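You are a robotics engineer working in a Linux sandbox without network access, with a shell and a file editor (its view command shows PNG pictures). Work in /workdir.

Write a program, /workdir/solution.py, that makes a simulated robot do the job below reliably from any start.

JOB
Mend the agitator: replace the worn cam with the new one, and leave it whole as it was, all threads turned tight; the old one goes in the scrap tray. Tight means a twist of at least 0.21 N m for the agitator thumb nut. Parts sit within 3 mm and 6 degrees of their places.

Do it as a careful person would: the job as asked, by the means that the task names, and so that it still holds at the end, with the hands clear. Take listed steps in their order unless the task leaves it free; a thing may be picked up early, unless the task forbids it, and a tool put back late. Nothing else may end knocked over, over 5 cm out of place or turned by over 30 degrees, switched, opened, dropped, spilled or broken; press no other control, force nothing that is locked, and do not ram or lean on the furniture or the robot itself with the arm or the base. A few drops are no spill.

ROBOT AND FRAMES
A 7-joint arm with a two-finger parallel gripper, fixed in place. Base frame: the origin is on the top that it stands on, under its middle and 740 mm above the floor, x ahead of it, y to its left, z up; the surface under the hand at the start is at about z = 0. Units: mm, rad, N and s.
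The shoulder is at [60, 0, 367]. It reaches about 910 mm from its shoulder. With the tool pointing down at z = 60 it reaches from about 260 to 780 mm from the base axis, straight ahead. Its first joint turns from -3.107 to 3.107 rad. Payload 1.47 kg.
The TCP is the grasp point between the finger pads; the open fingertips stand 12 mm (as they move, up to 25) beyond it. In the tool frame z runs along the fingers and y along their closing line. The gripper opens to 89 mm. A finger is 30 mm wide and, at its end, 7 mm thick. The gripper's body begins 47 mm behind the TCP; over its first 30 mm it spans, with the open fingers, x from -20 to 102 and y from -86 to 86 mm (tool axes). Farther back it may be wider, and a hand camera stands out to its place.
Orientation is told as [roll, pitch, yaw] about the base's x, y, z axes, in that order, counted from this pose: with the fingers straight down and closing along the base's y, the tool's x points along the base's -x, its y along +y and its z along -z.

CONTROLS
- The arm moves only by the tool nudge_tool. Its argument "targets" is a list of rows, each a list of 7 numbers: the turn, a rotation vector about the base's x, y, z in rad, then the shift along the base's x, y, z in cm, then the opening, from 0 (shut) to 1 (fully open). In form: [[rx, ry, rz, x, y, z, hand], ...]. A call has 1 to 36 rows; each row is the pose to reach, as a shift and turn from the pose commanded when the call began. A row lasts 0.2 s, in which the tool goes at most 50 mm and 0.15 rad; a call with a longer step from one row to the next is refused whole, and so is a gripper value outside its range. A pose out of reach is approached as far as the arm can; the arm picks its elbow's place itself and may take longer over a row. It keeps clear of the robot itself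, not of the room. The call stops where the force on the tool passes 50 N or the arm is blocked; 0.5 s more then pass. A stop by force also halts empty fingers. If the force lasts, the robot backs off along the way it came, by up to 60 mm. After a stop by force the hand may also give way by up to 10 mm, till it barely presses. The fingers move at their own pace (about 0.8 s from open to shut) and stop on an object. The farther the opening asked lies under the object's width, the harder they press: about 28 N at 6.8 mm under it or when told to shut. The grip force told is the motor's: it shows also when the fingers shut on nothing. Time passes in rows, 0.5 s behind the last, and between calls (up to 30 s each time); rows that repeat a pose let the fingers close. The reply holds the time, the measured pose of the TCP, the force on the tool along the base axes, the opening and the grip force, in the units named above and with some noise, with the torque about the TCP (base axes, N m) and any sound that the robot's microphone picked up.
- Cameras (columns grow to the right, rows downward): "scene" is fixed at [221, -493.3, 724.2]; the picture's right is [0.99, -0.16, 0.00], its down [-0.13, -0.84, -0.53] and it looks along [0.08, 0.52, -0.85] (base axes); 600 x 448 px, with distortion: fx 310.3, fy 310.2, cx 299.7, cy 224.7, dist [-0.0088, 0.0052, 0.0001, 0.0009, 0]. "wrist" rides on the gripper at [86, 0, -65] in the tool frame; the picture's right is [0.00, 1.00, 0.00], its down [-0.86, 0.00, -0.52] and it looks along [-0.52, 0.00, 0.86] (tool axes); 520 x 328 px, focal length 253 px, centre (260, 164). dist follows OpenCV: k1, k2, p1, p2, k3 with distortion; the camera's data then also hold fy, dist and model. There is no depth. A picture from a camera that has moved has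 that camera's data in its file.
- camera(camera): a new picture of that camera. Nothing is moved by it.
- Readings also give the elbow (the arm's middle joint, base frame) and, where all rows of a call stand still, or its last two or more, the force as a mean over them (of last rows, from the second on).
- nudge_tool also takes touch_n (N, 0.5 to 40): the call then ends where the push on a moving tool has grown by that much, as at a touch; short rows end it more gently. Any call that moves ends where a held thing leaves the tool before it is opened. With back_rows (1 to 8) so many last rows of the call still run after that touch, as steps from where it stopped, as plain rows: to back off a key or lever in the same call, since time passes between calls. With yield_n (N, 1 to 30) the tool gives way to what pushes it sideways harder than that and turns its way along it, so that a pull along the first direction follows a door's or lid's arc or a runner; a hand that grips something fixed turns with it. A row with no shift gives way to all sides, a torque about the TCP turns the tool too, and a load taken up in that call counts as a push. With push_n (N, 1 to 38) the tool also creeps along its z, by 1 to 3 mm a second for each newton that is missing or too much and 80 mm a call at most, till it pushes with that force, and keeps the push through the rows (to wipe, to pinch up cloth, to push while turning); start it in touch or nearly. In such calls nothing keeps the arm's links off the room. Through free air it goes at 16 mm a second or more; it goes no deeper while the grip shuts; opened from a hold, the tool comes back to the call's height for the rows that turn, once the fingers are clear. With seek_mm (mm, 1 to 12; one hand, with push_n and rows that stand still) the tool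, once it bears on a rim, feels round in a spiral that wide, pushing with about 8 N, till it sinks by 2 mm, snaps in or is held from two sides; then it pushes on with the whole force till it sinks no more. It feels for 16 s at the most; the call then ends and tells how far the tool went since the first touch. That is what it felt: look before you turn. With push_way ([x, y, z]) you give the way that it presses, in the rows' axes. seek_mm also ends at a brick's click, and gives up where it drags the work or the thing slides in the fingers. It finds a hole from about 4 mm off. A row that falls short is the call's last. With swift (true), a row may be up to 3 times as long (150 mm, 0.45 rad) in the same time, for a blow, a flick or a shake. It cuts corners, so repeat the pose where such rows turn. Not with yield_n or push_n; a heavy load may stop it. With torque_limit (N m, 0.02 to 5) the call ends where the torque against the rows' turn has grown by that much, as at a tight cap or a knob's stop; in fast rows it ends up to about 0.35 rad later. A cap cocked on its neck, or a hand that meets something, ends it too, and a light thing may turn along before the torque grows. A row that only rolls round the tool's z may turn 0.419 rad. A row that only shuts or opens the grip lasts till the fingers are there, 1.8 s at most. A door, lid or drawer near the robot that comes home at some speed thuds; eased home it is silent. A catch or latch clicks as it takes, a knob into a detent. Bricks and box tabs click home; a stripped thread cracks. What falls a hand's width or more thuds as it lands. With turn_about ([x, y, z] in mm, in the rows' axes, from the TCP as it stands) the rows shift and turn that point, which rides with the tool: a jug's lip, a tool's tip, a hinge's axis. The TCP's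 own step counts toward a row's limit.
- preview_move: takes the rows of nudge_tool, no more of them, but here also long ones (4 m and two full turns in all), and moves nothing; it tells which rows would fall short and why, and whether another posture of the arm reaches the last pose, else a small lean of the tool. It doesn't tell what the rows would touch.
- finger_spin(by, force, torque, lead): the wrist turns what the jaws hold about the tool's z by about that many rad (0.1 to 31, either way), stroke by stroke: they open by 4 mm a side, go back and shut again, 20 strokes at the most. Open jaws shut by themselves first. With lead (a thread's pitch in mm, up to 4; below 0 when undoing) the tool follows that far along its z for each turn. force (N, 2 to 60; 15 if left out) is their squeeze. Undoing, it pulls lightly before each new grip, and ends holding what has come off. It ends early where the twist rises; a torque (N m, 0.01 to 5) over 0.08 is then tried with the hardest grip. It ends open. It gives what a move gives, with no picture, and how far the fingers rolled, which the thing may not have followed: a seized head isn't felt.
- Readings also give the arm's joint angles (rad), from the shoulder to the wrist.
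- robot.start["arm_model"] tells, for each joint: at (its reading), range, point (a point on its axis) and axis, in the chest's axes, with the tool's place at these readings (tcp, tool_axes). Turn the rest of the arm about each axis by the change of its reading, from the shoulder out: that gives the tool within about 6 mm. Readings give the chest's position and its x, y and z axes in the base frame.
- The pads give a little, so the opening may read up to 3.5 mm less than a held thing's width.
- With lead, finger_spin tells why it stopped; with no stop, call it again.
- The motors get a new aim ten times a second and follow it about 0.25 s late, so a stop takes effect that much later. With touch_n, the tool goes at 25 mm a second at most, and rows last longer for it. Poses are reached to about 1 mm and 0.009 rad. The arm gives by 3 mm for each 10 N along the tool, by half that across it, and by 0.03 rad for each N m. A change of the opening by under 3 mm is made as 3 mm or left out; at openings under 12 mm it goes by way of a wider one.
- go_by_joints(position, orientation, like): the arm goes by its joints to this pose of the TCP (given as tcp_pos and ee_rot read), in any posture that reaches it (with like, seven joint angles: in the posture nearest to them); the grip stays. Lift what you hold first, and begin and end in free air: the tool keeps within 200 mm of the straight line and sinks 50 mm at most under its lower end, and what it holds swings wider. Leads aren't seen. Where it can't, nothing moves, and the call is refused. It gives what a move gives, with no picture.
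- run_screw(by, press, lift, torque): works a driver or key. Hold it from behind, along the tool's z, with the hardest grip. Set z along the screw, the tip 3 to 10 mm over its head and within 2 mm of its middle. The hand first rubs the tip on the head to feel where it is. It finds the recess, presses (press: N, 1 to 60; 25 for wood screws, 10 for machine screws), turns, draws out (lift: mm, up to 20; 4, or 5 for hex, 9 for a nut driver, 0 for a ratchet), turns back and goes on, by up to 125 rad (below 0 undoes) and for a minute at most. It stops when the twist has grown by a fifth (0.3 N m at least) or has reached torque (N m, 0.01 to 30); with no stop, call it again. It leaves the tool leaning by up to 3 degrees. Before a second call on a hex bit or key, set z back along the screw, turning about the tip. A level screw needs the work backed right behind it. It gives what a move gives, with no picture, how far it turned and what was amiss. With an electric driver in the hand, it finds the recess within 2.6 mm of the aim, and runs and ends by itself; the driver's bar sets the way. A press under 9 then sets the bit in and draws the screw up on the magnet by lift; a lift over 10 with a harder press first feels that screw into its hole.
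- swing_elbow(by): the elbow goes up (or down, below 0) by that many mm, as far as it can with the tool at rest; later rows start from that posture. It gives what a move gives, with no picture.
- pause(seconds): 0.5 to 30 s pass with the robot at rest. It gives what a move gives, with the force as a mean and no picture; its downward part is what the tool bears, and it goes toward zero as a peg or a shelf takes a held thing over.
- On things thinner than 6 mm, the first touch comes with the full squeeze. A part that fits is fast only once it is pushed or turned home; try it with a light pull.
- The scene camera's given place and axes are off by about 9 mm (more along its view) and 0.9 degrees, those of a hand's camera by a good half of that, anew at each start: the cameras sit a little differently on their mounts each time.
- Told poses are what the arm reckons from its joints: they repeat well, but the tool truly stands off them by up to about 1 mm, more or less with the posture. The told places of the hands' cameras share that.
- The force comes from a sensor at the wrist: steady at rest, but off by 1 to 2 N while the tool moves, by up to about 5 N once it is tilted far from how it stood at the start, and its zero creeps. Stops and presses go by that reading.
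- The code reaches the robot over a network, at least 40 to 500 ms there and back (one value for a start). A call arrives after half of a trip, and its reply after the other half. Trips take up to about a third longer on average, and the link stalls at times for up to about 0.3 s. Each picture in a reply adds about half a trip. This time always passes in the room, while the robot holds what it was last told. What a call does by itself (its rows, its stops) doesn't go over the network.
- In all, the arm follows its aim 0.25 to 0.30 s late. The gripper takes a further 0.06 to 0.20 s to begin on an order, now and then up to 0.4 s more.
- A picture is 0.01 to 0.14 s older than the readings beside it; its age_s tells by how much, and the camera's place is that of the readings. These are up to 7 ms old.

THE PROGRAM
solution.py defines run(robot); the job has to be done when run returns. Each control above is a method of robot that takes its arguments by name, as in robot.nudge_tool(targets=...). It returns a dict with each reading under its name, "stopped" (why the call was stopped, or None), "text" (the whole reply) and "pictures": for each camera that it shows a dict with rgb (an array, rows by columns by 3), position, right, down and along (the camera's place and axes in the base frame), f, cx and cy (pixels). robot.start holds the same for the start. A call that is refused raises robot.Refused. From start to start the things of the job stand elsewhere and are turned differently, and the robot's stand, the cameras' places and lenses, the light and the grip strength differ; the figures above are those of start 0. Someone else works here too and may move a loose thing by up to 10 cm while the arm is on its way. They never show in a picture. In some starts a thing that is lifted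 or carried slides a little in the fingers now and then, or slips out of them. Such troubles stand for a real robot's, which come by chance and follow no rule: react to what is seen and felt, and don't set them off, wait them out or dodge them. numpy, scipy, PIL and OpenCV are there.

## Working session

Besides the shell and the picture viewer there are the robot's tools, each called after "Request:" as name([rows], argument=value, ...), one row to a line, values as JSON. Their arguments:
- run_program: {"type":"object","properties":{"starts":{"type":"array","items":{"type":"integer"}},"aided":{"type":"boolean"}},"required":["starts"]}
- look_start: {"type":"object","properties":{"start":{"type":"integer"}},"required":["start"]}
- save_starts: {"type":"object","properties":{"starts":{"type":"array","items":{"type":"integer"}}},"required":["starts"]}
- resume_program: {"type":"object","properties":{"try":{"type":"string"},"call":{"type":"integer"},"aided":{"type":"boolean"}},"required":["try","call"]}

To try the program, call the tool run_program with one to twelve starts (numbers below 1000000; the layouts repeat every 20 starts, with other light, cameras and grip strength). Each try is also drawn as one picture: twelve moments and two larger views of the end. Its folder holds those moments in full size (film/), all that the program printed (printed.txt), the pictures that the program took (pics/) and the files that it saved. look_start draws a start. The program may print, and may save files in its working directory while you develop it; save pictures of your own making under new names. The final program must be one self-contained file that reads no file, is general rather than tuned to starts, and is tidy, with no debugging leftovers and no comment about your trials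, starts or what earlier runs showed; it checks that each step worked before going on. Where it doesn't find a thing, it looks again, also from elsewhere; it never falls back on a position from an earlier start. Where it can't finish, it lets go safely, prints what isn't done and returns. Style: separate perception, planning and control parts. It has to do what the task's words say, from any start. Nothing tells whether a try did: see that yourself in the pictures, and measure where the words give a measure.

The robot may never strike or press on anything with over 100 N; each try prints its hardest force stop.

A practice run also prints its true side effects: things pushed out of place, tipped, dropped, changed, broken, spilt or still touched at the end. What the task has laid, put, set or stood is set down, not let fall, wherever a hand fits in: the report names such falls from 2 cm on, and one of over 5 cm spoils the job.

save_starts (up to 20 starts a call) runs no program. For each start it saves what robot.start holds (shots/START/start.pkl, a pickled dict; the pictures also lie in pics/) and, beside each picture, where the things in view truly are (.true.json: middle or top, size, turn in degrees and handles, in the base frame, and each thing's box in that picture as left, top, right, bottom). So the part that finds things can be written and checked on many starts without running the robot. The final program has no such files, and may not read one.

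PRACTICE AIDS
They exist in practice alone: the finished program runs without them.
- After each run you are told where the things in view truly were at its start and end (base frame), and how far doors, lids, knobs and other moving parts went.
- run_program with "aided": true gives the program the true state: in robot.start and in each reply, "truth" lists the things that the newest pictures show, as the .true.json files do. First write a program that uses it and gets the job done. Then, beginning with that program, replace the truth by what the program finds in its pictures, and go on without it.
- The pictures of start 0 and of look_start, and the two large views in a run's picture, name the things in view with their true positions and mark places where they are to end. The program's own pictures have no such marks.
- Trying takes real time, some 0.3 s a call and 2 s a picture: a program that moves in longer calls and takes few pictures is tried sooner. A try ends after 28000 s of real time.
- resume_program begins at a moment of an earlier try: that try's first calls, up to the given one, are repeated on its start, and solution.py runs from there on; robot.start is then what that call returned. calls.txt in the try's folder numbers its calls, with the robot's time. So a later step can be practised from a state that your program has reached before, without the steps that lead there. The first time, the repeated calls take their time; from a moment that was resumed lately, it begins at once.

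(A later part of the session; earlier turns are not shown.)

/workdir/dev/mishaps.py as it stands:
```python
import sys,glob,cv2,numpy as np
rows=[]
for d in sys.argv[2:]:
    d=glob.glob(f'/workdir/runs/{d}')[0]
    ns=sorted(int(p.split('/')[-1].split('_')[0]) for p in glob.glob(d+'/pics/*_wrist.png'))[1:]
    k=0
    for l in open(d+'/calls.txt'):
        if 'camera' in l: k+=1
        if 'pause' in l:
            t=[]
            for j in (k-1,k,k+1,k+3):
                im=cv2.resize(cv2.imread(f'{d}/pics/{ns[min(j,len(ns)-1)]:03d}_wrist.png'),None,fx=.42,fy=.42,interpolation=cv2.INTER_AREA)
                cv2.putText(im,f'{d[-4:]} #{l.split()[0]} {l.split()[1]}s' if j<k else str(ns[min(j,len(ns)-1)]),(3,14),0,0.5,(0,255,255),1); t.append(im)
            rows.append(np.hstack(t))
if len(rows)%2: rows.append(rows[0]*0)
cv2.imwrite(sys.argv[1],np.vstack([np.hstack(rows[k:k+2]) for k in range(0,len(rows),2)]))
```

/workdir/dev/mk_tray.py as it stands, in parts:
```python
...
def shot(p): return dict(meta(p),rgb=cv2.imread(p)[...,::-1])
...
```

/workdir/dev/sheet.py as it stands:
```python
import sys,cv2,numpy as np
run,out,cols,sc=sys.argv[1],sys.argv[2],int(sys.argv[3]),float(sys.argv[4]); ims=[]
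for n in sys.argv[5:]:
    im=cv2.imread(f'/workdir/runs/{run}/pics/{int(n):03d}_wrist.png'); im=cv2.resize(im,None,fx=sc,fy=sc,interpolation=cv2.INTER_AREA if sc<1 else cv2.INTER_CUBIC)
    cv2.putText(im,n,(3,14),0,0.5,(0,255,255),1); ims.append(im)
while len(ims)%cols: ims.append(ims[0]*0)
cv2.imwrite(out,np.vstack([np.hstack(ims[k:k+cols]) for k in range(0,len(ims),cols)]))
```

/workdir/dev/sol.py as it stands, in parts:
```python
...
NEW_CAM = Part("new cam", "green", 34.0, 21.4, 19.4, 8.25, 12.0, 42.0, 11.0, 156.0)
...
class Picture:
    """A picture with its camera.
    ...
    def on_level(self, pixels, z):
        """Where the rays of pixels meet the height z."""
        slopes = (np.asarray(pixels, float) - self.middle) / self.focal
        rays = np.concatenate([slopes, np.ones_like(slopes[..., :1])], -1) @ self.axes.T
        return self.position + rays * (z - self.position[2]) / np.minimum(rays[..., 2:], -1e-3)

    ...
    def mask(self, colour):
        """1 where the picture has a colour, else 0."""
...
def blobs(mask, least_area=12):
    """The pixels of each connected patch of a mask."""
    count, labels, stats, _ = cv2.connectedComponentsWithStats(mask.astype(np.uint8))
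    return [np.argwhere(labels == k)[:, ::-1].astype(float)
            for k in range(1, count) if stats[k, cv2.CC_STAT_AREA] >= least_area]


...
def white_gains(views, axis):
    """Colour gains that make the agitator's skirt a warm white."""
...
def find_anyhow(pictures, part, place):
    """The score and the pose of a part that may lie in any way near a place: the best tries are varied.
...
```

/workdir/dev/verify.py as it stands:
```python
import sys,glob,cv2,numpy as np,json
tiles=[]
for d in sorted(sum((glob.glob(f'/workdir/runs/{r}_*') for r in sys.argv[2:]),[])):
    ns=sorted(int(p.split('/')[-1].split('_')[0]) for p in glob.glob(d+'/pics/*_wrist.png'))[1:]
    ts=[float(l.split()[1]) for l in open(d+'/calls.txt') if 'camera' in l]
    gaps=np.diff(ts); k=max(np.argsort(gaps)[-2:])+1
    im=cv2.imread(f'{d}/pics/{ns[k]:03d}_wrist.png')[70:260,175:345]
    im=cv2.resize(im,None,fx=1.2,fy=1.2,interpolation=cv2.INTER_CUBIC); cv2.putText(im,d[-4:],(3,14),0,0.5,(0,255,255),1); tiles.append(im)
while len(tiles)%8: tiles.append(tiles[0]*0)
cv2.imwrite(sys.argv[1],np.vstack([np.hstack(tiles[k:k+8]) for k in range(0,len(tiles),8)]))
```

Request:
run_program(starts=[3010,3011,3012,3013,3014,3015,3016,3017,3018,3019])

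```text
start 3010: the program ran to its end; ended at 788 s after 456 calls; force stops 0; side effects: none; picture: runs/071_start3010/film.png
truly, at the start (base frame, mm): agitator base middle [409.0, 41.0, 86.0], turned -45.0 degrees; agitator auger middle [409.0, 41.0, 131.0], turned -45.0 degrees; new cam middle [561.0, -266.0, 17.0], turned -54.0 degrees; softener cup middle [409.0, 41.0, 214.0], turned -45.0 degrees; scrap top [221.0, 271.0, 4.0], turned -51.0 degrees
truly, at the end (base frame, mm): agitator base middle [409.0, 41.0, 86.0], turned -45.0 degrees; agitator auger middle [409.0, 41.0, 131.0], turned -44.0 degrees; softener cup middle [409.0, 41.0, 214.0], turned -47.0 degrees; worn cam middle [222.0, 272.0, 21.0], turned 22.0 degrees; scrap top [221.0, 271.0, 4.0], turned -51.0 degrees
The agitator is mended.

start 3011: the program ran to its end; ended at 782 s after 396 calls; force stops 0; side effects: none; picture: runs/071_start3011/film.png
truly, at the start (base frame, mm): agitator base middle [338.0, -30.0, 86.0], turned -45.0 degrees; agitator auger middle [338.0, -30.0, 131.0], turned -45.0 degrees; new cam middle [387.0, -265.0, 17.0], turned -69.0 degrees; softener cup middle [338.0, -30.0, 214.0], turned -45.0 degrees; scrap top [171.0, 247.0, 4.0], turned -66.0 degrees
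truly, at the end (base frame, mm): agitator base middle [338.0, -30.0, 86.0], turned -45.0 degrees; agitator auger middle [338.0, -30.0, 131.0], turned -45.0 degrees; softener cup middle [338.0, -30.0, 214.0], turned -45.0 degrees; worn cam middle [171.0, 248.0, 21.0], turned 11.0 degrees; scrap top [171.0, 247.0, 4.0], turned -66.0 degrees
The agitator is mended.

start 3012: the program ran to its end; ended at 832 s after 386 calls; force stops 0; side effects: none; picture: runs/071_start3012/film.png
truly, at the start (base frame, mm): agitator base middle [318.0, -260.0, 86.0], turned -90.0 degrees; agitator auger middle [318.0, -260.0, 131.0], turned -90.0 degrees; new cam middle [320.0, -448.0, 17.0], turned 163.0 degrees; softener cup middle [318.0, -260.0, 214.0], turned -90.0 degrees; scrap top [414.0, 11.0, 4.0], turned -102.0 degrees
truly, at the end (base frame, mm): agitator base middle [318.0, -260.0, 86.0], turned -90.0 degrees; agitator auger middle [319.0, -260.0, 131.0], turned -90.0 degrees; softener cup middle [319.0, -260.0, 214.0], turned -90.0 degrees; worn cam middle [414.0, 10.0, 21.0], turned -51.0 degrees; scrap top [414.0, 11.0, 4.0], turned -102.0 degrees
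The agitator is mended.

start 3013: the program ran to its end; ended at 786 s after 397 calls; force stops 0; side effects: none; picture: runs/071_start3013/film.png
truly, at the start (base frame, mm): agitator base middle [440.0, -318.0, 86.0], turned -180.0 degrees; agitator auger middle [440.0, -318.0, 131.0], turned -180.0 degrees; new cam middle [229.0, -246.0, 17.0], turned -20.0 degrees; softener cup middle [440.0, -318.0, 214.0], turned -180.0 degrees; scrap top [744.0, -176.0, 4.0], turned -168.0 degrees
truly, at the end (base frame, mm): agitator base middle [440.0, -318.0, 86.0], turned 180.0 degrees; agitator auger middle [440.0, -319.0, 131.0], turned -180.0 degrees; softener cup middle [440.0, -319.0, 214.0], turned -180.0 degrees; worn cam middle [745.0, -177.0, 21.0], turned 166.0 degrees; scrap top [744.0, -176.0, 4.0], turned -168.0 degrees
The agitator is mended.

start 3014: the program ran to its end; ended at 1278 s after 668 calls; force stops 0; side effects: none; picture: runs/071_start3014/film.png
truly, at the start (base frame, mm): agitator base middle [409.0, 41.0, 86.0], turned -45.0 degrees; agitator auger middle [409.0, 41.0, 131.0], turned -45.0 degrees; new cam middle [601.0, -175.0, 17.0], turned -74.0 degrees; softener cup middle [409.0, 41.0, 214.0], turned -45.0 degrees; scrap top [315.0, 271.0, 4.0], turned -63.0 degrees
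truly, at the end (base frame, mm): agitator base middle [409.0, 41.0, 86.0], turned -45.0 degrees; agitator auger middle [409.0, 41.0, 131.0], turned -45.0 degrees; softener cup middle [409.0, 41.0, 214.0], turned -74.0 degrees; worn cam middle [316.0, 272.0, 21.0], turned 10.0 degrees; scrap top [315.0, 271.0, 4.0], turned -63.0 degrees; scrap tray middle [315.0, 271.0, 15.0], turned -63.0 degrees
The agitator is mended.

start 3015: the program ran to its end; ended at 757 s after 408 calls; force stops 0; side effects: none; picture: runs/071_start3015/film.png
truly, at the start (base frame, mm): agitator base middle [168.0, -260.0, 86.0], turned -90.0 degrees; agitator auger middle [168.0, -260.0, 131.0], turned -90.0 degrees; new cam middle [202.0, -431.0, 17.0], turned 176.0 degrees; softener cup middle [168.0, -260.0, 214.0], turned -90.0 degrees; scrap top [267.0, -7.0, 4.0], turned -109.0 degrees
truly, at the end (base frame, mm): agitator base middle [168.0, -260.0, 86.0], turned -90.0 degrees; agitator auger middle [168.0, -261.0, 131.0], turned -90.0 degrees; softener cup middle [168.0, -261.0, 214.0], turned -90.0 degrees; worn cam middle [282.0, 4.0, 21.0], turned -55.0 degrees; scrap top [267.0, -7.0, 4.0], turned -109.0 degrees; scrap tray middle [267.0, -7.0, 15.0], turned -109.0 degrees
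The agitator is mended.

start 3016: the program ran to its end; ended at 906 s after 485 calls; force stops 0; side effects: none; picture: runs/071_start3016/film.png
truly, at the start (base frame, mm): agitator base middle [560.0, 318.0, 86.0], turned 0.0 degrees; agitator auger middle [560.0, 318.0, 131.0], turned 0.0 degrees; new cam middle [761.0, 131.0, 17.0], turned 91.0 degrees; softener cup middle [560.0, 318.0, 214.0], turned 0.0 degrees; scrap top [316.0, 296.0, 4.0], turned 16.0 degrees; scrap tray middle [316.0, 296.0, 15.0], turned 16.0 degrees
truly, at the end (base frame, mm): agitator base middle [560.0, 318.0, 86.0], turned 0.0 degrees; agitator auger middle [561.0, 318.0, 131.0], turned 0.0 degrees; softener cup middle [561.0, 318.0, 214.0], turned 1.0 degrees; worn cam middle [315.0, 297.0, 21.0], turned 86.0 degrees; scrap top [316.0, 296.0, 4.0], turned 16.0 degrees; scrap tray middle [316.0, 296.0, 15.0], turned 16.0 degrees
The agitator is mended.

start 3017: the program ran to its end; ended at 714 s after 390 calls; force stops 0; side effects: none; picture: runs/071_start3017/film.png
truly, at the start (base frame, mm): agitator base middle [610.0, 168.0, 86.0], turned 0.0 degrees; agitator auger middle [610.0, 168.0, 131.0], turned 0.0 degrees; new cam middle [739.0, -50.0, 17.0], turned -166.0 degrees; softener cup middle [610.0, 168.0, 214.0], turned 0.0 degrees; scrap top [362.0, 62.0, 4.0], turned -9.0 degrees; scrap tray middle [362.0, 62.0, 15.0], turned -9.0 degrees
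truly, at the end (base frame, mm): agitator base middle [610.0, 168.0, 86.0], turned 0.0 degrees; agitator auger middle [610.0, 168.0, 131.0], turned 0.0 degrees; softener cup middle [610.0, 168.0, 214.0], turned 0.0 degrees; worn cam middle [363.0, 64.0, 21.0], turned 84.0 degrees; scrap top [362.0, 62.0, 4.0], turned -9.0 degrees; scrap tray middle [362.0, 62.0, 15.0], turned -9.0 degrees
The agitator is mended.

start 3018: the program ran to its end; ended at 695 s after 397 calls; force stops 0; side effects: none; picture: runs/071_start3018/film.png
truly, at the start (base frame, mm): agitator base middle [318.0, -160.0, 86.0], turned -90.0 degrees; agitator auger middle [318.0, -160.0, 131.0], turned -90.0 degrees; new cam middle [226.0, -436.0, 17.0], turned 51.0 degrees; softener cup middle [318.0, -160.0, 214.0], turned -90.0 degrees; scrap top [389.0, 196.0, 4.0], turned -88.0 degrees
truly, at the end (base frame, mm): agitator base middle [318.0, -160.0, 86.0], turned -90.0 degrees; agitator auger middle [318.0, -161.0, 131.0], turned -90.0 degrees; softener cup middle [318.0, -161.0, 214.0], turned -90.0 degrees; worn cam middle [389.0, 196.0, 21.0], turned -60.0 degrees; scrap top [389.0, 196.0, 4.0], turned -88.0 degrees
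The agitator is mended.

start 3019: the program ran to its end; ended at 746 s after 397 calls; force stops 0; side effects: none; picture: runs/071_start3019/film.png
truly, at the start (base frame, mm): agitator base middle [218.0, -260.0, 86.0], turned -90.0 degrees; agitator auger middle [218.0, -260.0, 131.0], turned -90.0 degrees; new cam middle [209.0, -514.0, 17.0], turned -65.0 degrees; softener cup middle [218.0, -260.0, 214.0], turned -90.0 degrees; scrap top [304.0, -23.0, 4.0], turned -81.0 degrees
truly, at the end (base frame, mm): agitator base middle [218.0, -260.0, 86.0], turned -90.0 degrees; agitator auger middle [218.0, -260.0, 131.0], turned -90.0 degrees; softener cup middle [218.0, -260.0, 214.0], turned -90.0 degrees; worn cam middle [305.0, -22.0, 21.0], turned -24.0 degrees; scrap top [304.0, -23.0, 4.0], turned -81.0 degrees; scrap tray middle [304.0, -23.0, 15.0], turned -81.0 degrees
The agitator is mended.
```

```bash
cd /workdir; for d in runs/071_*; do echo -n "${d##*t}:$(grep -c pause $d/calls.txt)/$(grep -c camera $d/calls.txt) "; done; python3 - <<'E'
s=open('/workdir/dev/verify.py').read()
s=s.replace("k=max(np.argsort(gaps)[-2:])+1","ids=[int(l.split()[0]) for l in open(d+'/calls.txt') if 'camera' in l]; k=max(np.argsort(np.diff(ids))[-2:])+1").replace("{r}_*","{r}*")
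open('/workdir/dev/verify.py','w').write(s)
E
python3 dev/verify.py pics/verify.png 071 068_start3003; python3 dev/mishaps.py pics/mis.png $(grep -l pause runs/071_*/calls.txt | cut -d/ -f2)
```

```text
3010:0/55 3011:0/45 3012:0/45 3013:0/45 3014:2/83 3015:0/45 3016:1/59 3017:0/45 3018:0/45 3019:0/45 
```

View /workdir/pics/verify.png

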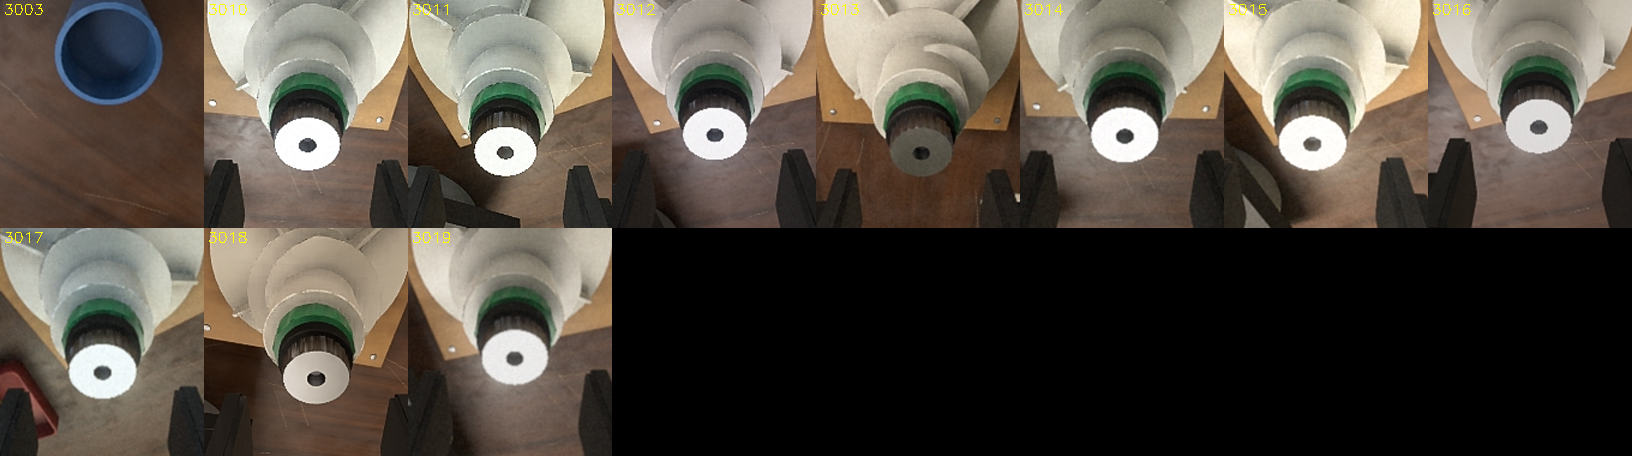

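View /workdir/pics/mis.png

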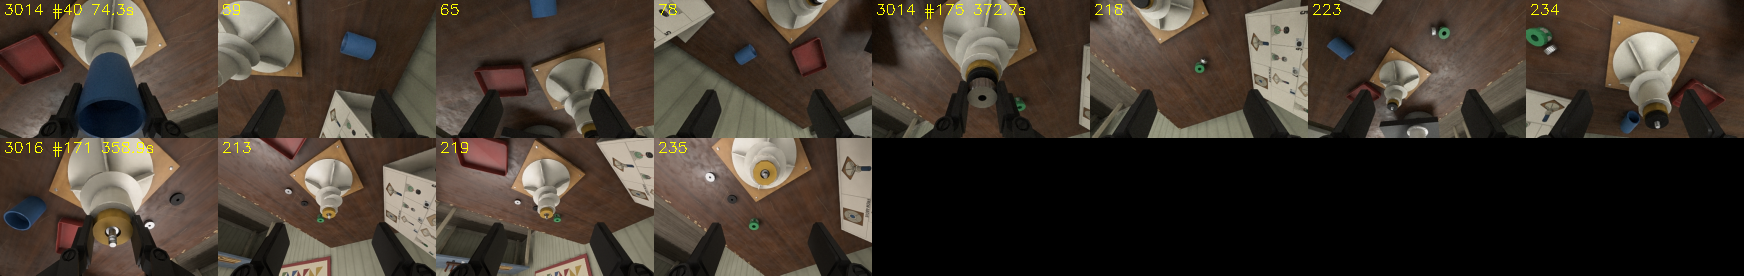

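Request:
run_program(starts=[3020,3021,3022,3023,3024,3025,3026,3027,3028,3029])

```text
start 3020: the program ran to its end; ended at 684 s after 394 calls; force stops 0; side effects: none; picture: runs/072_start3020/film.png
truly, at the start (base frame, mm): agitator base middle [318.0, -160.0, 86.0], turned -90.0 degrees; agitator auger middle [318.0, -160.0, 131.0], turned -90.0 degrees; new cam middle [342.0, -390.0, 17.0], turned 63.0 degrees; softener cup middle [318.0, -160.0, 214.0], turned -90.0 degrees; scrap top [231.0, 85.0, 4.0], turned -97.0 degrees; leaflet middle [560.0, -480.0, 133.0], turned -100.0 degrees
truly, at the end (base frame, mm): agitator base middle [318.0, -160.0, 86.0], turned -90.0 degrees; agitator auger middle [319.0, -160.0, 131.0], turned -90.0 degrees; softener cup middle [319.0, -160.0, 214.0], turned -90.0 degrees; worn cam middle [232.0, 85.0, 21.0], turned -46.0 degrees; scrap top [231.0, 85.0, 4.0], turned -97.0 degrees; scrap tray middle [231.0, 85.0, 15.0], turned -97.0 degrees
The agitator is mended.

start 3021: the program ran to its end; ended at 938 s after 466 calls; force stops 0; side effects: none; picture: runs/072_start3021/film.png
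truly, at the start (base frame, mm): agitator base middle [268.0, 490.0, 86.0], turned -90.0 degrees; agitator auger middle [268.0, 490.0, 131.0], turned -90.0 degrees; new cam middle [287.0, 322.0, 17.0], turned -179.0 degrees; softener cup middle [268.0, 490.0, 214.0], turned -90.0 degrees; scrap top [118.0, 713.0, 4.0], turned -61.0 degrees; leaflet middle [465.0, 61.0, 133.0], turned -95.0 degrees
truly, at the end (base frame, mm): agitator base middle [268.0, 490.0, 86.0], turned -90.0 degrees; agitator auger middle [268.0, 490.0, 131.0], turned -90.0 degrees; softener cup middle [268.0, 490.0, 214.0], turned -90.0 degrees; worn cam middle [127.0, 702.0, 21.0], turned -95.0 degrees; scrap top [118.0, 713.0, 4.0], turned -61.0 degrees; scrap tray middle [118.0, 713.0, 15.0], turned -61.0 degrees
The agitator is mended.

start 3022: the program ran to its end; ended at 659 s after 415 calls; force stops 0; side effects: none; picture: runs/072_start3022/film.png
truly, at the start (base frame, mm): agitator base middle [318.0, -560.0, 86.0], turned -90.0 degrees; agitator auger middle [318.0, -560.0, 131.0], turned -90.0 degrees; new cam middle [232.0, -766.0, 17.0], turned -20.0 degrees; softener cup middle [318.0, -560.0, 214.0], turned -90.0 degrees; scrap top [279.0, -259.0, 4.0], turned -55.0 degrees
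truly, at the end (base frame, mm): 
Stopped: the arm finds no way to get at the new cam. Not done: fit the new cam; put the seal back; tighten the thumb nut; press the softener cup home.

start 3023: the program ran to its end; ended at 717 s after 407 calls; force stops 0; side effects: none; picture: runs/072_start3023/film.png
truly, at the start (base frame, mm): agitator base middle [490.0, -268.0, 86.0], turned -180.0 degrees; agitator auger middle [490.0, -268.0, 131.0], turned -180.0 degrees; new cam middle [309.0, -202.0, 17.0], turned -31.0 degrees; softener cup middle [490.0, -268.0, 214.0], turned -180.0 degrees; scrap top [755.0, -163.0, 4.0], turned 161.0 degrees
truly, at the end (base frame, mm): agitator base middle [490.0, -268.0, 86.0], turned -180.0 degrees; agitator auger middle [490.0, -268.0, 131.0], turned -180.0 degrees; softener cup middle [490.0, -268.0, 214.0], turned -177.0 degrees; worn cam middle [742.0, -159.0, 21.0], turned -103.0 degrees; scrap top [755.0, -163.0, 4.0], turned 161.0 degrees; leaflet middle [250.0, -528.0, 133.0], turned 174.0 degrees; scrap tray middle [755.0, -163.0, 15.0], turned 161.0 degrees
The agitator is mended.

start 3024: the program ran to its end; ended at 748 s after 454 calls; force stops 0; side effects: none; picture: runs/072_start3024/film.png
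truly, at the start (base frame, mm): agitator base middle [465.0, 15.0, 86.0], turned -135.0 degrees; agitator auger middle [465.0, 15.0, 131.0], turned -135.0 degrees; new cam middle [309.0, -147.0, 17.0], turned -114.0 degrees; softener cup middle [465.0, 15.0, 214.0], turned -135.0 degrees; scrap top [720.0, 259.0, 4.0], turned -111.0 degrees
truly, at the end (base frame, mm): agitator base middle [465.0, 15.0, 86.0], turned -135.0 degrees; agitator auger middle [466.0, 16.0, 131.0], turned -135.0 degrees; softener cup middle [466.0, 16.0, 214.0], turned -135.0 degrees; worn cam middle [721.0, 258.0, 21.0], turned -140.0 degrees; scrap top [720.0, 259.0, 4.0], turned -111.0 degrees
The agitator is mended.

start 3025: the program ran to its end; ended at 713 s after 401 calls; force stops 0; side effects: none; picture: runs/072_start3025/film.png
truly, at the start (base frame, mm): agitator base middle [460.0, 318.0, 86.0], turned 0.0 degrees; agitator auger middle [460.0, 318.0, 131.0], turned 0.0 degrees; new cam middle [711.0, 167.0, 17.0], turned -67.0 degrees; softener cup middle [460.0, 318.0, 214.0], turned 0.0 degrees; scrap top [222.0, 393.0, 4.0], turned 35.0 degrees
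truly, at the end (base frame, mm): agitator base middle [460.0, 318.0, 86.0], turned 0.0 degrees; agitator auger middle [461.0, 318.0, 131.0], turned 0.0 degrees; softener cup middle [461.0, 318.0, 214.0], turned 1.0 degrees; worn cam middle [221.0, 394.0, 21.0], turned 68.0 degrees; scrap top [222.0, 393.0, 4.0], turned 35.0 degrees; scrap tray middle [222.0, 393.0, 15.0], turned 35.0 degrees
The agitator is mended.

start 3026: the program ran to its end; ended at 714 s after 393 calls; force stops 0; side effects: none; picture: runs/072_start3026/film.png
truly, at the start (base frame, mm): agitator base middle [409.0, 41.0, 86.0], turned -45.0 degrees; agitator auger middle [409.0, 41.0, 131.0], turned -45.0 degrees; new cam middle [546.0, -171.0, 17.0], turned -2.0 degrees; softener cup middle [409.0, 41.0, 214.0], turned -45.0 degrees; scrap top [255.0, 326.0, 4.0], turned -58.0 degrees
truly, at the end (base frame, mm): agitator base middle [409.0, 41.0, 86.0], turned -45.0 degrees; agitator auger middle [409.0, 41.0, 131.0], turned -45.0 degrees; softener cup middle [409.0, 41.0, 214.0], turned -45.0 degrees; worn cam middle [255.0, 327.0, 21.0], turned 22.0 degrees; scrap top [255.0, 326.0, 4.0], turned -58.0 degrees
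The agitator is mended.

start 3027: the program ran to its end; ended at 733 s after 408 calls; force stops 0; side effects: none; picture: runs/072_start3027/film.png
truly, at the start (base frame, mm): agitator base middle [460.0, 318.0, 86.0], turned 0.0 degrees; agitator auger middle [460.0, 318.0, 131.0], turned 0.0 degrees; new cam middle [692.0, 188.0, 17.0], turned -18.0 degrees; softener cup middle [460.0, 318.0, 214.0], turned 0.0 degrees; scrap top [126.0, 343.0, 4.0], turned 0.0 degrees
truly, at the end (base frame, mm): agitator base middle [460.0, 318.0, 86.0], turned 0.0 degrees; agitator auger middle [461.0, 318.0, 131.0], turned 0.0 degrees; softener cup middle [461.0, 318.0, 214.0], turned -2.0 degrees; worn cam middle [127.0, 344.0, 21.0], turned 43.0 degrees; scrap top [126.0, 343.0, 4.0], turned 0.0 degrees
The agitator is mended.

start 3028: the program ran to its end; ended at 693 s after 403 calls; force stops 0; side effects: none; picture: runs/072_start3028/film.png
truly, at the start (base frame, mm): agitator base middle [536.0, 228.0, 86.0], turned -135.0 degrees; agitator auger middle [536.0, 228.0, 131.0], turned -135.0 degrees; new cam middle [324.0, 144.0, 17.0], turned -36.0 degrees; softener cup middle [536.0, 228.0, 214.0], turned -135.0 degrees; scrap top [624.0, 494.0, 4.0], turned -171.0 degrees
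truly, at the end (base frame, mm): agitator base middle [536.0, 228.0, 86.0], turned -135.0 degrees; agitator auger middle [537.0, 228.0, 131.0], turned -135.0 degrees; softener cup middle [537.0, 228.0, 214.0], turned -135.0 degrees; worn cam middle [582.0, 474.0, 21.0], turned -139.0 degrees; scrap top [624.0, 494.0, 4.0], turned -171.0 degrees; scrap tray middle [624.0, 494.0, 15.0], turned -171.0 degrees
The agitator is mended.

start 3029: the program ran to its end; ended at 930 s after 491 calls; force stops 0; side effects: none; picture: runs/072_start3029/film.png
truly, at the start (base frame, mm): agitator base middle [510.0, 268.0, 86.0], turned 0.0 degrees; agitator auger middle [510.0, 268.0, 131.0], turned 0.0 degrees; new cam middle [795.0, 69.0, 17.0], turned -61.0 degrees; softener cup middle [510.0, 268.0, 214.0], turned 0.0 degrees; scrap top [266.0, 173.0, 4.0], turned 23.0 degrees
truly, at the end (base frame, mm): agitator base middle [510.0, 268.0, 86.0], turned 0.0 degrees; agitator auger middle [511.0, 268.0, 131.0], turned 0.0 degrees; softener cup middle [511.0, 268.0, 214.0], turned -1.0 degrees; worn cam middle [279.0, 182.0, 21.0], turned 57.0 degrees; scrap top [266.0, 173.0, 4.0], turned 23.0 degrees; scrap tray middle [266.0, 173.0, 15.0], turned 23.0 degrees
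The agitator is mended.
```

```bash
cd /workdir; for d in runs/072_*; do echo -n "${d##*t}:$(grep -c pause $d/calls.txt)/$(grep -c camera $d/calls.txt) "; done; echo; grep -n pause runs/072_start3022/calls.txt | tr '\n' ' '; sed -n "195,262p" runs/072_start3022/calls.txt | awk '{printf "%s:%s ", $1,substr($4,1,3)}'; echo; P=$(ls runs/072_start3022/pics | grep wrist.png | sed 's/_wrist.png//' | sed -n '23,34p' | tr '\n' ' '); echo $P; python3 dev/sheet.py 072_start3022 pics/s.png 4 0.7 $P; sed -n '/def drag_out/,/def pick_up/p' solution.py
```

```text
3020:0/45 3021:0/55 3022:7/57 3023:0/45 3024:0/55 3025:0/45 3026:0/45 3027:0/45 3028:0/45 3029:0/60 
129:129 260.6 s pause 242:242 409.4 s pause 333:333 544.5 s pause 353:353 571.9 s pause 373:373 600.4 s pause 393:393 628.7 s pause 413:413 656.5 s pause 195:nud 196:nud 197:nud 198:nud 199:cam 200:nud 201:nud 202:cam 203:pre 204:nud 205:nud 206:nud 207:cam 208:nud 209:nud 210:nud 211:nud 212:pre 213:nud 214:nud 215:nud 216:nud 217:cam 218:pre 219:nud 220:nud 221:nud 222:cam 223:pre 224:nud 225:nud 226:nud 227:cam 228:pre 229:nud 230:nud 231:nud 232:cam 233:nud 234:nud 235:nud 236:nud 237:cam 238:nud 239:pre 240:nud 241:nud 242:pau 243:nud 244:nud 245:pre 246:nud 247:nud 248:nud 249:cam 250:pre 251:nud 252:nud 253:nud 254:cam 255:pre 256:nud 257:nud 258:nud 259:cam 260:pre 261:nud 262:nud 
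226 234 237 242 253 258 264 269 274 287 292 297
    def drag_out(self, part):
        """Press on a part that the jaws cannot get round, and drag it to where there is more room."""
        arm, pose = self.arm, self.bench.poses[part]
        plan = self.approach(self.bench.plan_drags(part), f"get at the {part.name}")
        arm.jaws(0.0)
        arm.settle(plan.over - 10 * UP, plan.axes, 0.6)
        if arm.lower(plan.position[2] - 25.0):
            arm.push(8.0, 3, push_way=[0, 0, -1])
            arm.push(8.0, 36, plan.stroke, push_way=[0, 0, -1])
            arm.relax()
        arm.rise(part.height + 30.0)
        pose.middle += plan.stroke / 2
        self.lose(part)

    def pick_up(self, part, least_lean=LEANS[0]):
```

View /workdir/pics/s.png

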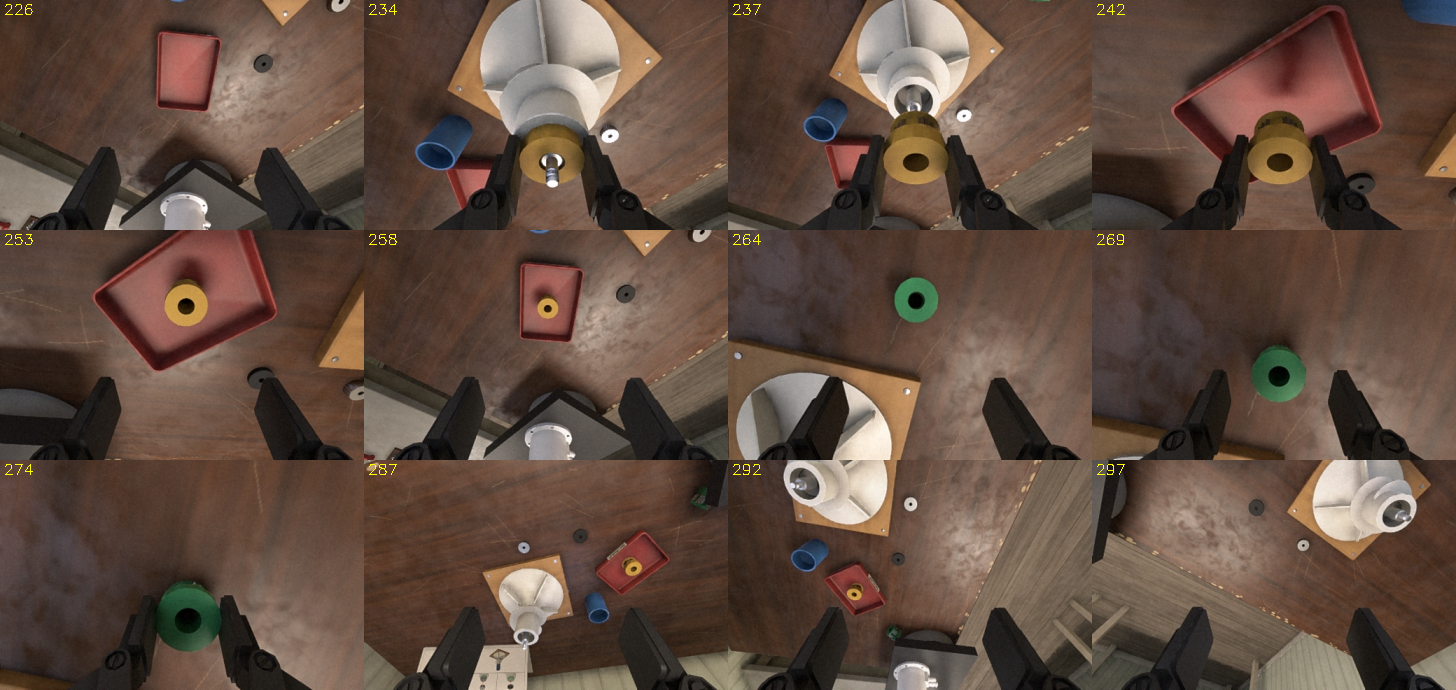

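```bash
cd /workdir && P=$(ls runs/072_start3022/pics | grep wrist.png | sed 's/_wrist.png//' | tail -3 | tr '\n' ' '); echo $P; python3 dev/sheet.py 072_start3022 pics/s.png 3 0.9 $P; ls runs/064_start2022/bench.pkl; cat dev/corner.py | head -40; cd dev; cat > x10.py <<E
from mk_tray import *
np.set_printoptions(suppress=True,precision=2)
d='/workdir/runs/072_start3022/pics/'
P=sorted(glob.glob(d+'*_wrist.png')); g=white_gains([Picture(shot(p)) for p in P[1:9]],np.array([318.,-560,0]))
pics=[Picture(shot(p),gains=g) for p in P[-3:]]
pl=np.mean([p.on_level(max(blobs(p.mask('green')),key=len).mean(0),20) for p in pics if blobs(p.mask('green'))],0); print(pl)
print(find_anyhow(pics,NEW_CAM,pl))
E
python3 x10.py
```

```text
445 452 458
runs/064_start2022/bench.pkl
def _run(robot):
    m=Mender(robot); rng=np.random.default_rng(int(np.asarray(robot.start['pictures']['wrist']['rgb']).sum()))
    m.persist(m.survey); m.persist(lambda:m.remove(CUP))
    for part in (NUT,SEAL):
        m.persist(lambda:m.lift_off(part) if part in m.fitted else m.fetch(part))
        for k in range(3):
            try:
                for t in range(12):
                    r=rng.uniform(62,88); side=rng.choice([-1,1])
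                    a=m.bench.board.yaw+np.pi/4+rng.integers(4)*np.pi/2+side*np.arcsin((part.radius+rng.uniform(3,12))/r)
                    spot=at_height(m.axis+r*heading(a),66.0+4*t)
                    with suppress(Trouble):
                        p=m.approach(m.bench.plan_puts(part,m.grip,m.arm.width,[(0,spot)]),'test'); break
                m.arm.lower(p.position[2],5.0)
                m.bench.poses[part]=standing(part,m.axis,230.); m.held=None; m.arm.jaws(m.arm.width+12); m.arm.rise(40.)
                _log('!!! PLACED',part.name,spot)
                m.lose(part)
                m.persist(lambda:m.fetch(part))
                print(part.name[:4],'ok',end='; ')
            except Trouble as e:
                print(part.name,'FAIL',e)
                if 'slipped' not in str(e): return
                m.clear_hand(); m.persist(lambda:m.fetch(part))
        m.park()
[136.31 -92.52  20.  ]
(np.float64(0.4417581440847977), Pose(middle=array([128.3 , -89.93,   6.46]), axis=array([-0.72,  0.58,  0.39])))
```

View /workdir/pics/s.png

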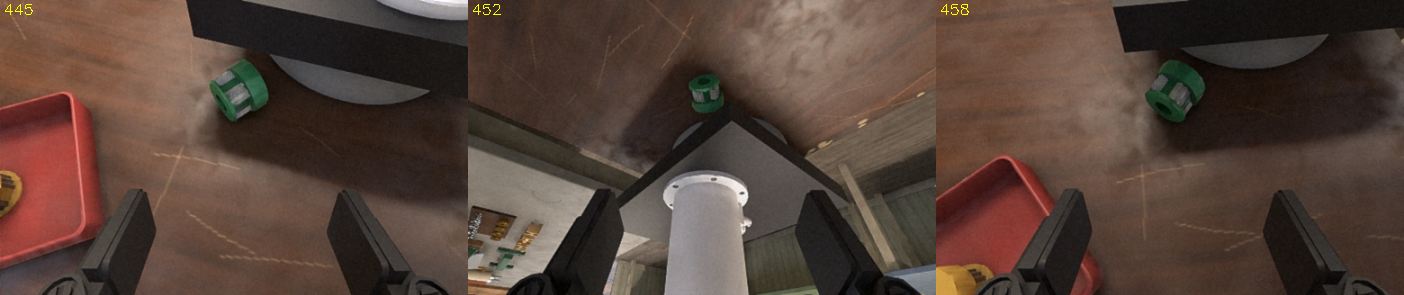

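```bash
cd /workdir && cmp solution.py keep/solution_071.py && cmp solution.py runs/072_start3029/solution.py && echo same; python3 dev/verify.py pics/verify.png 072; python3 dev/mishaps.py pics/mis.png 072_start3022; python3 -c "
import cv2,numpy as np
a=cv2.imread('pics/verify.png'); b=cv2.imread('pics/mis.png')[:138,:a.shape[1]]
cv2.imwrite('pics/s.png',np.vstack([a,b]))"; cat runs/07[12]_*/printed.txt | sort | uniq -c
```

```text
same
      1 Stopped: the arm finds no way to get at the new cam. Not done: fit the new cam; put the seal back; tighten the thumb nut; press the softener cup home.
     19 The agitator is mended.
```

View /workdir/pics/s.png

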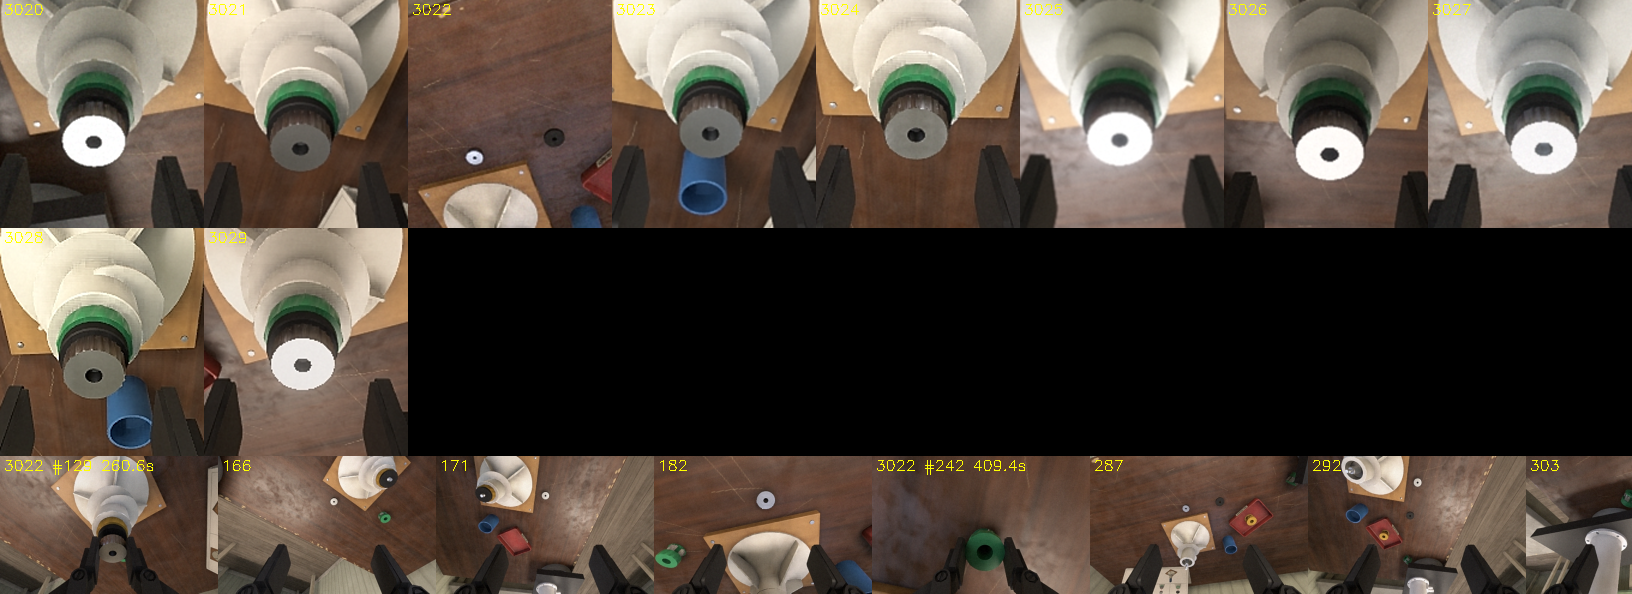

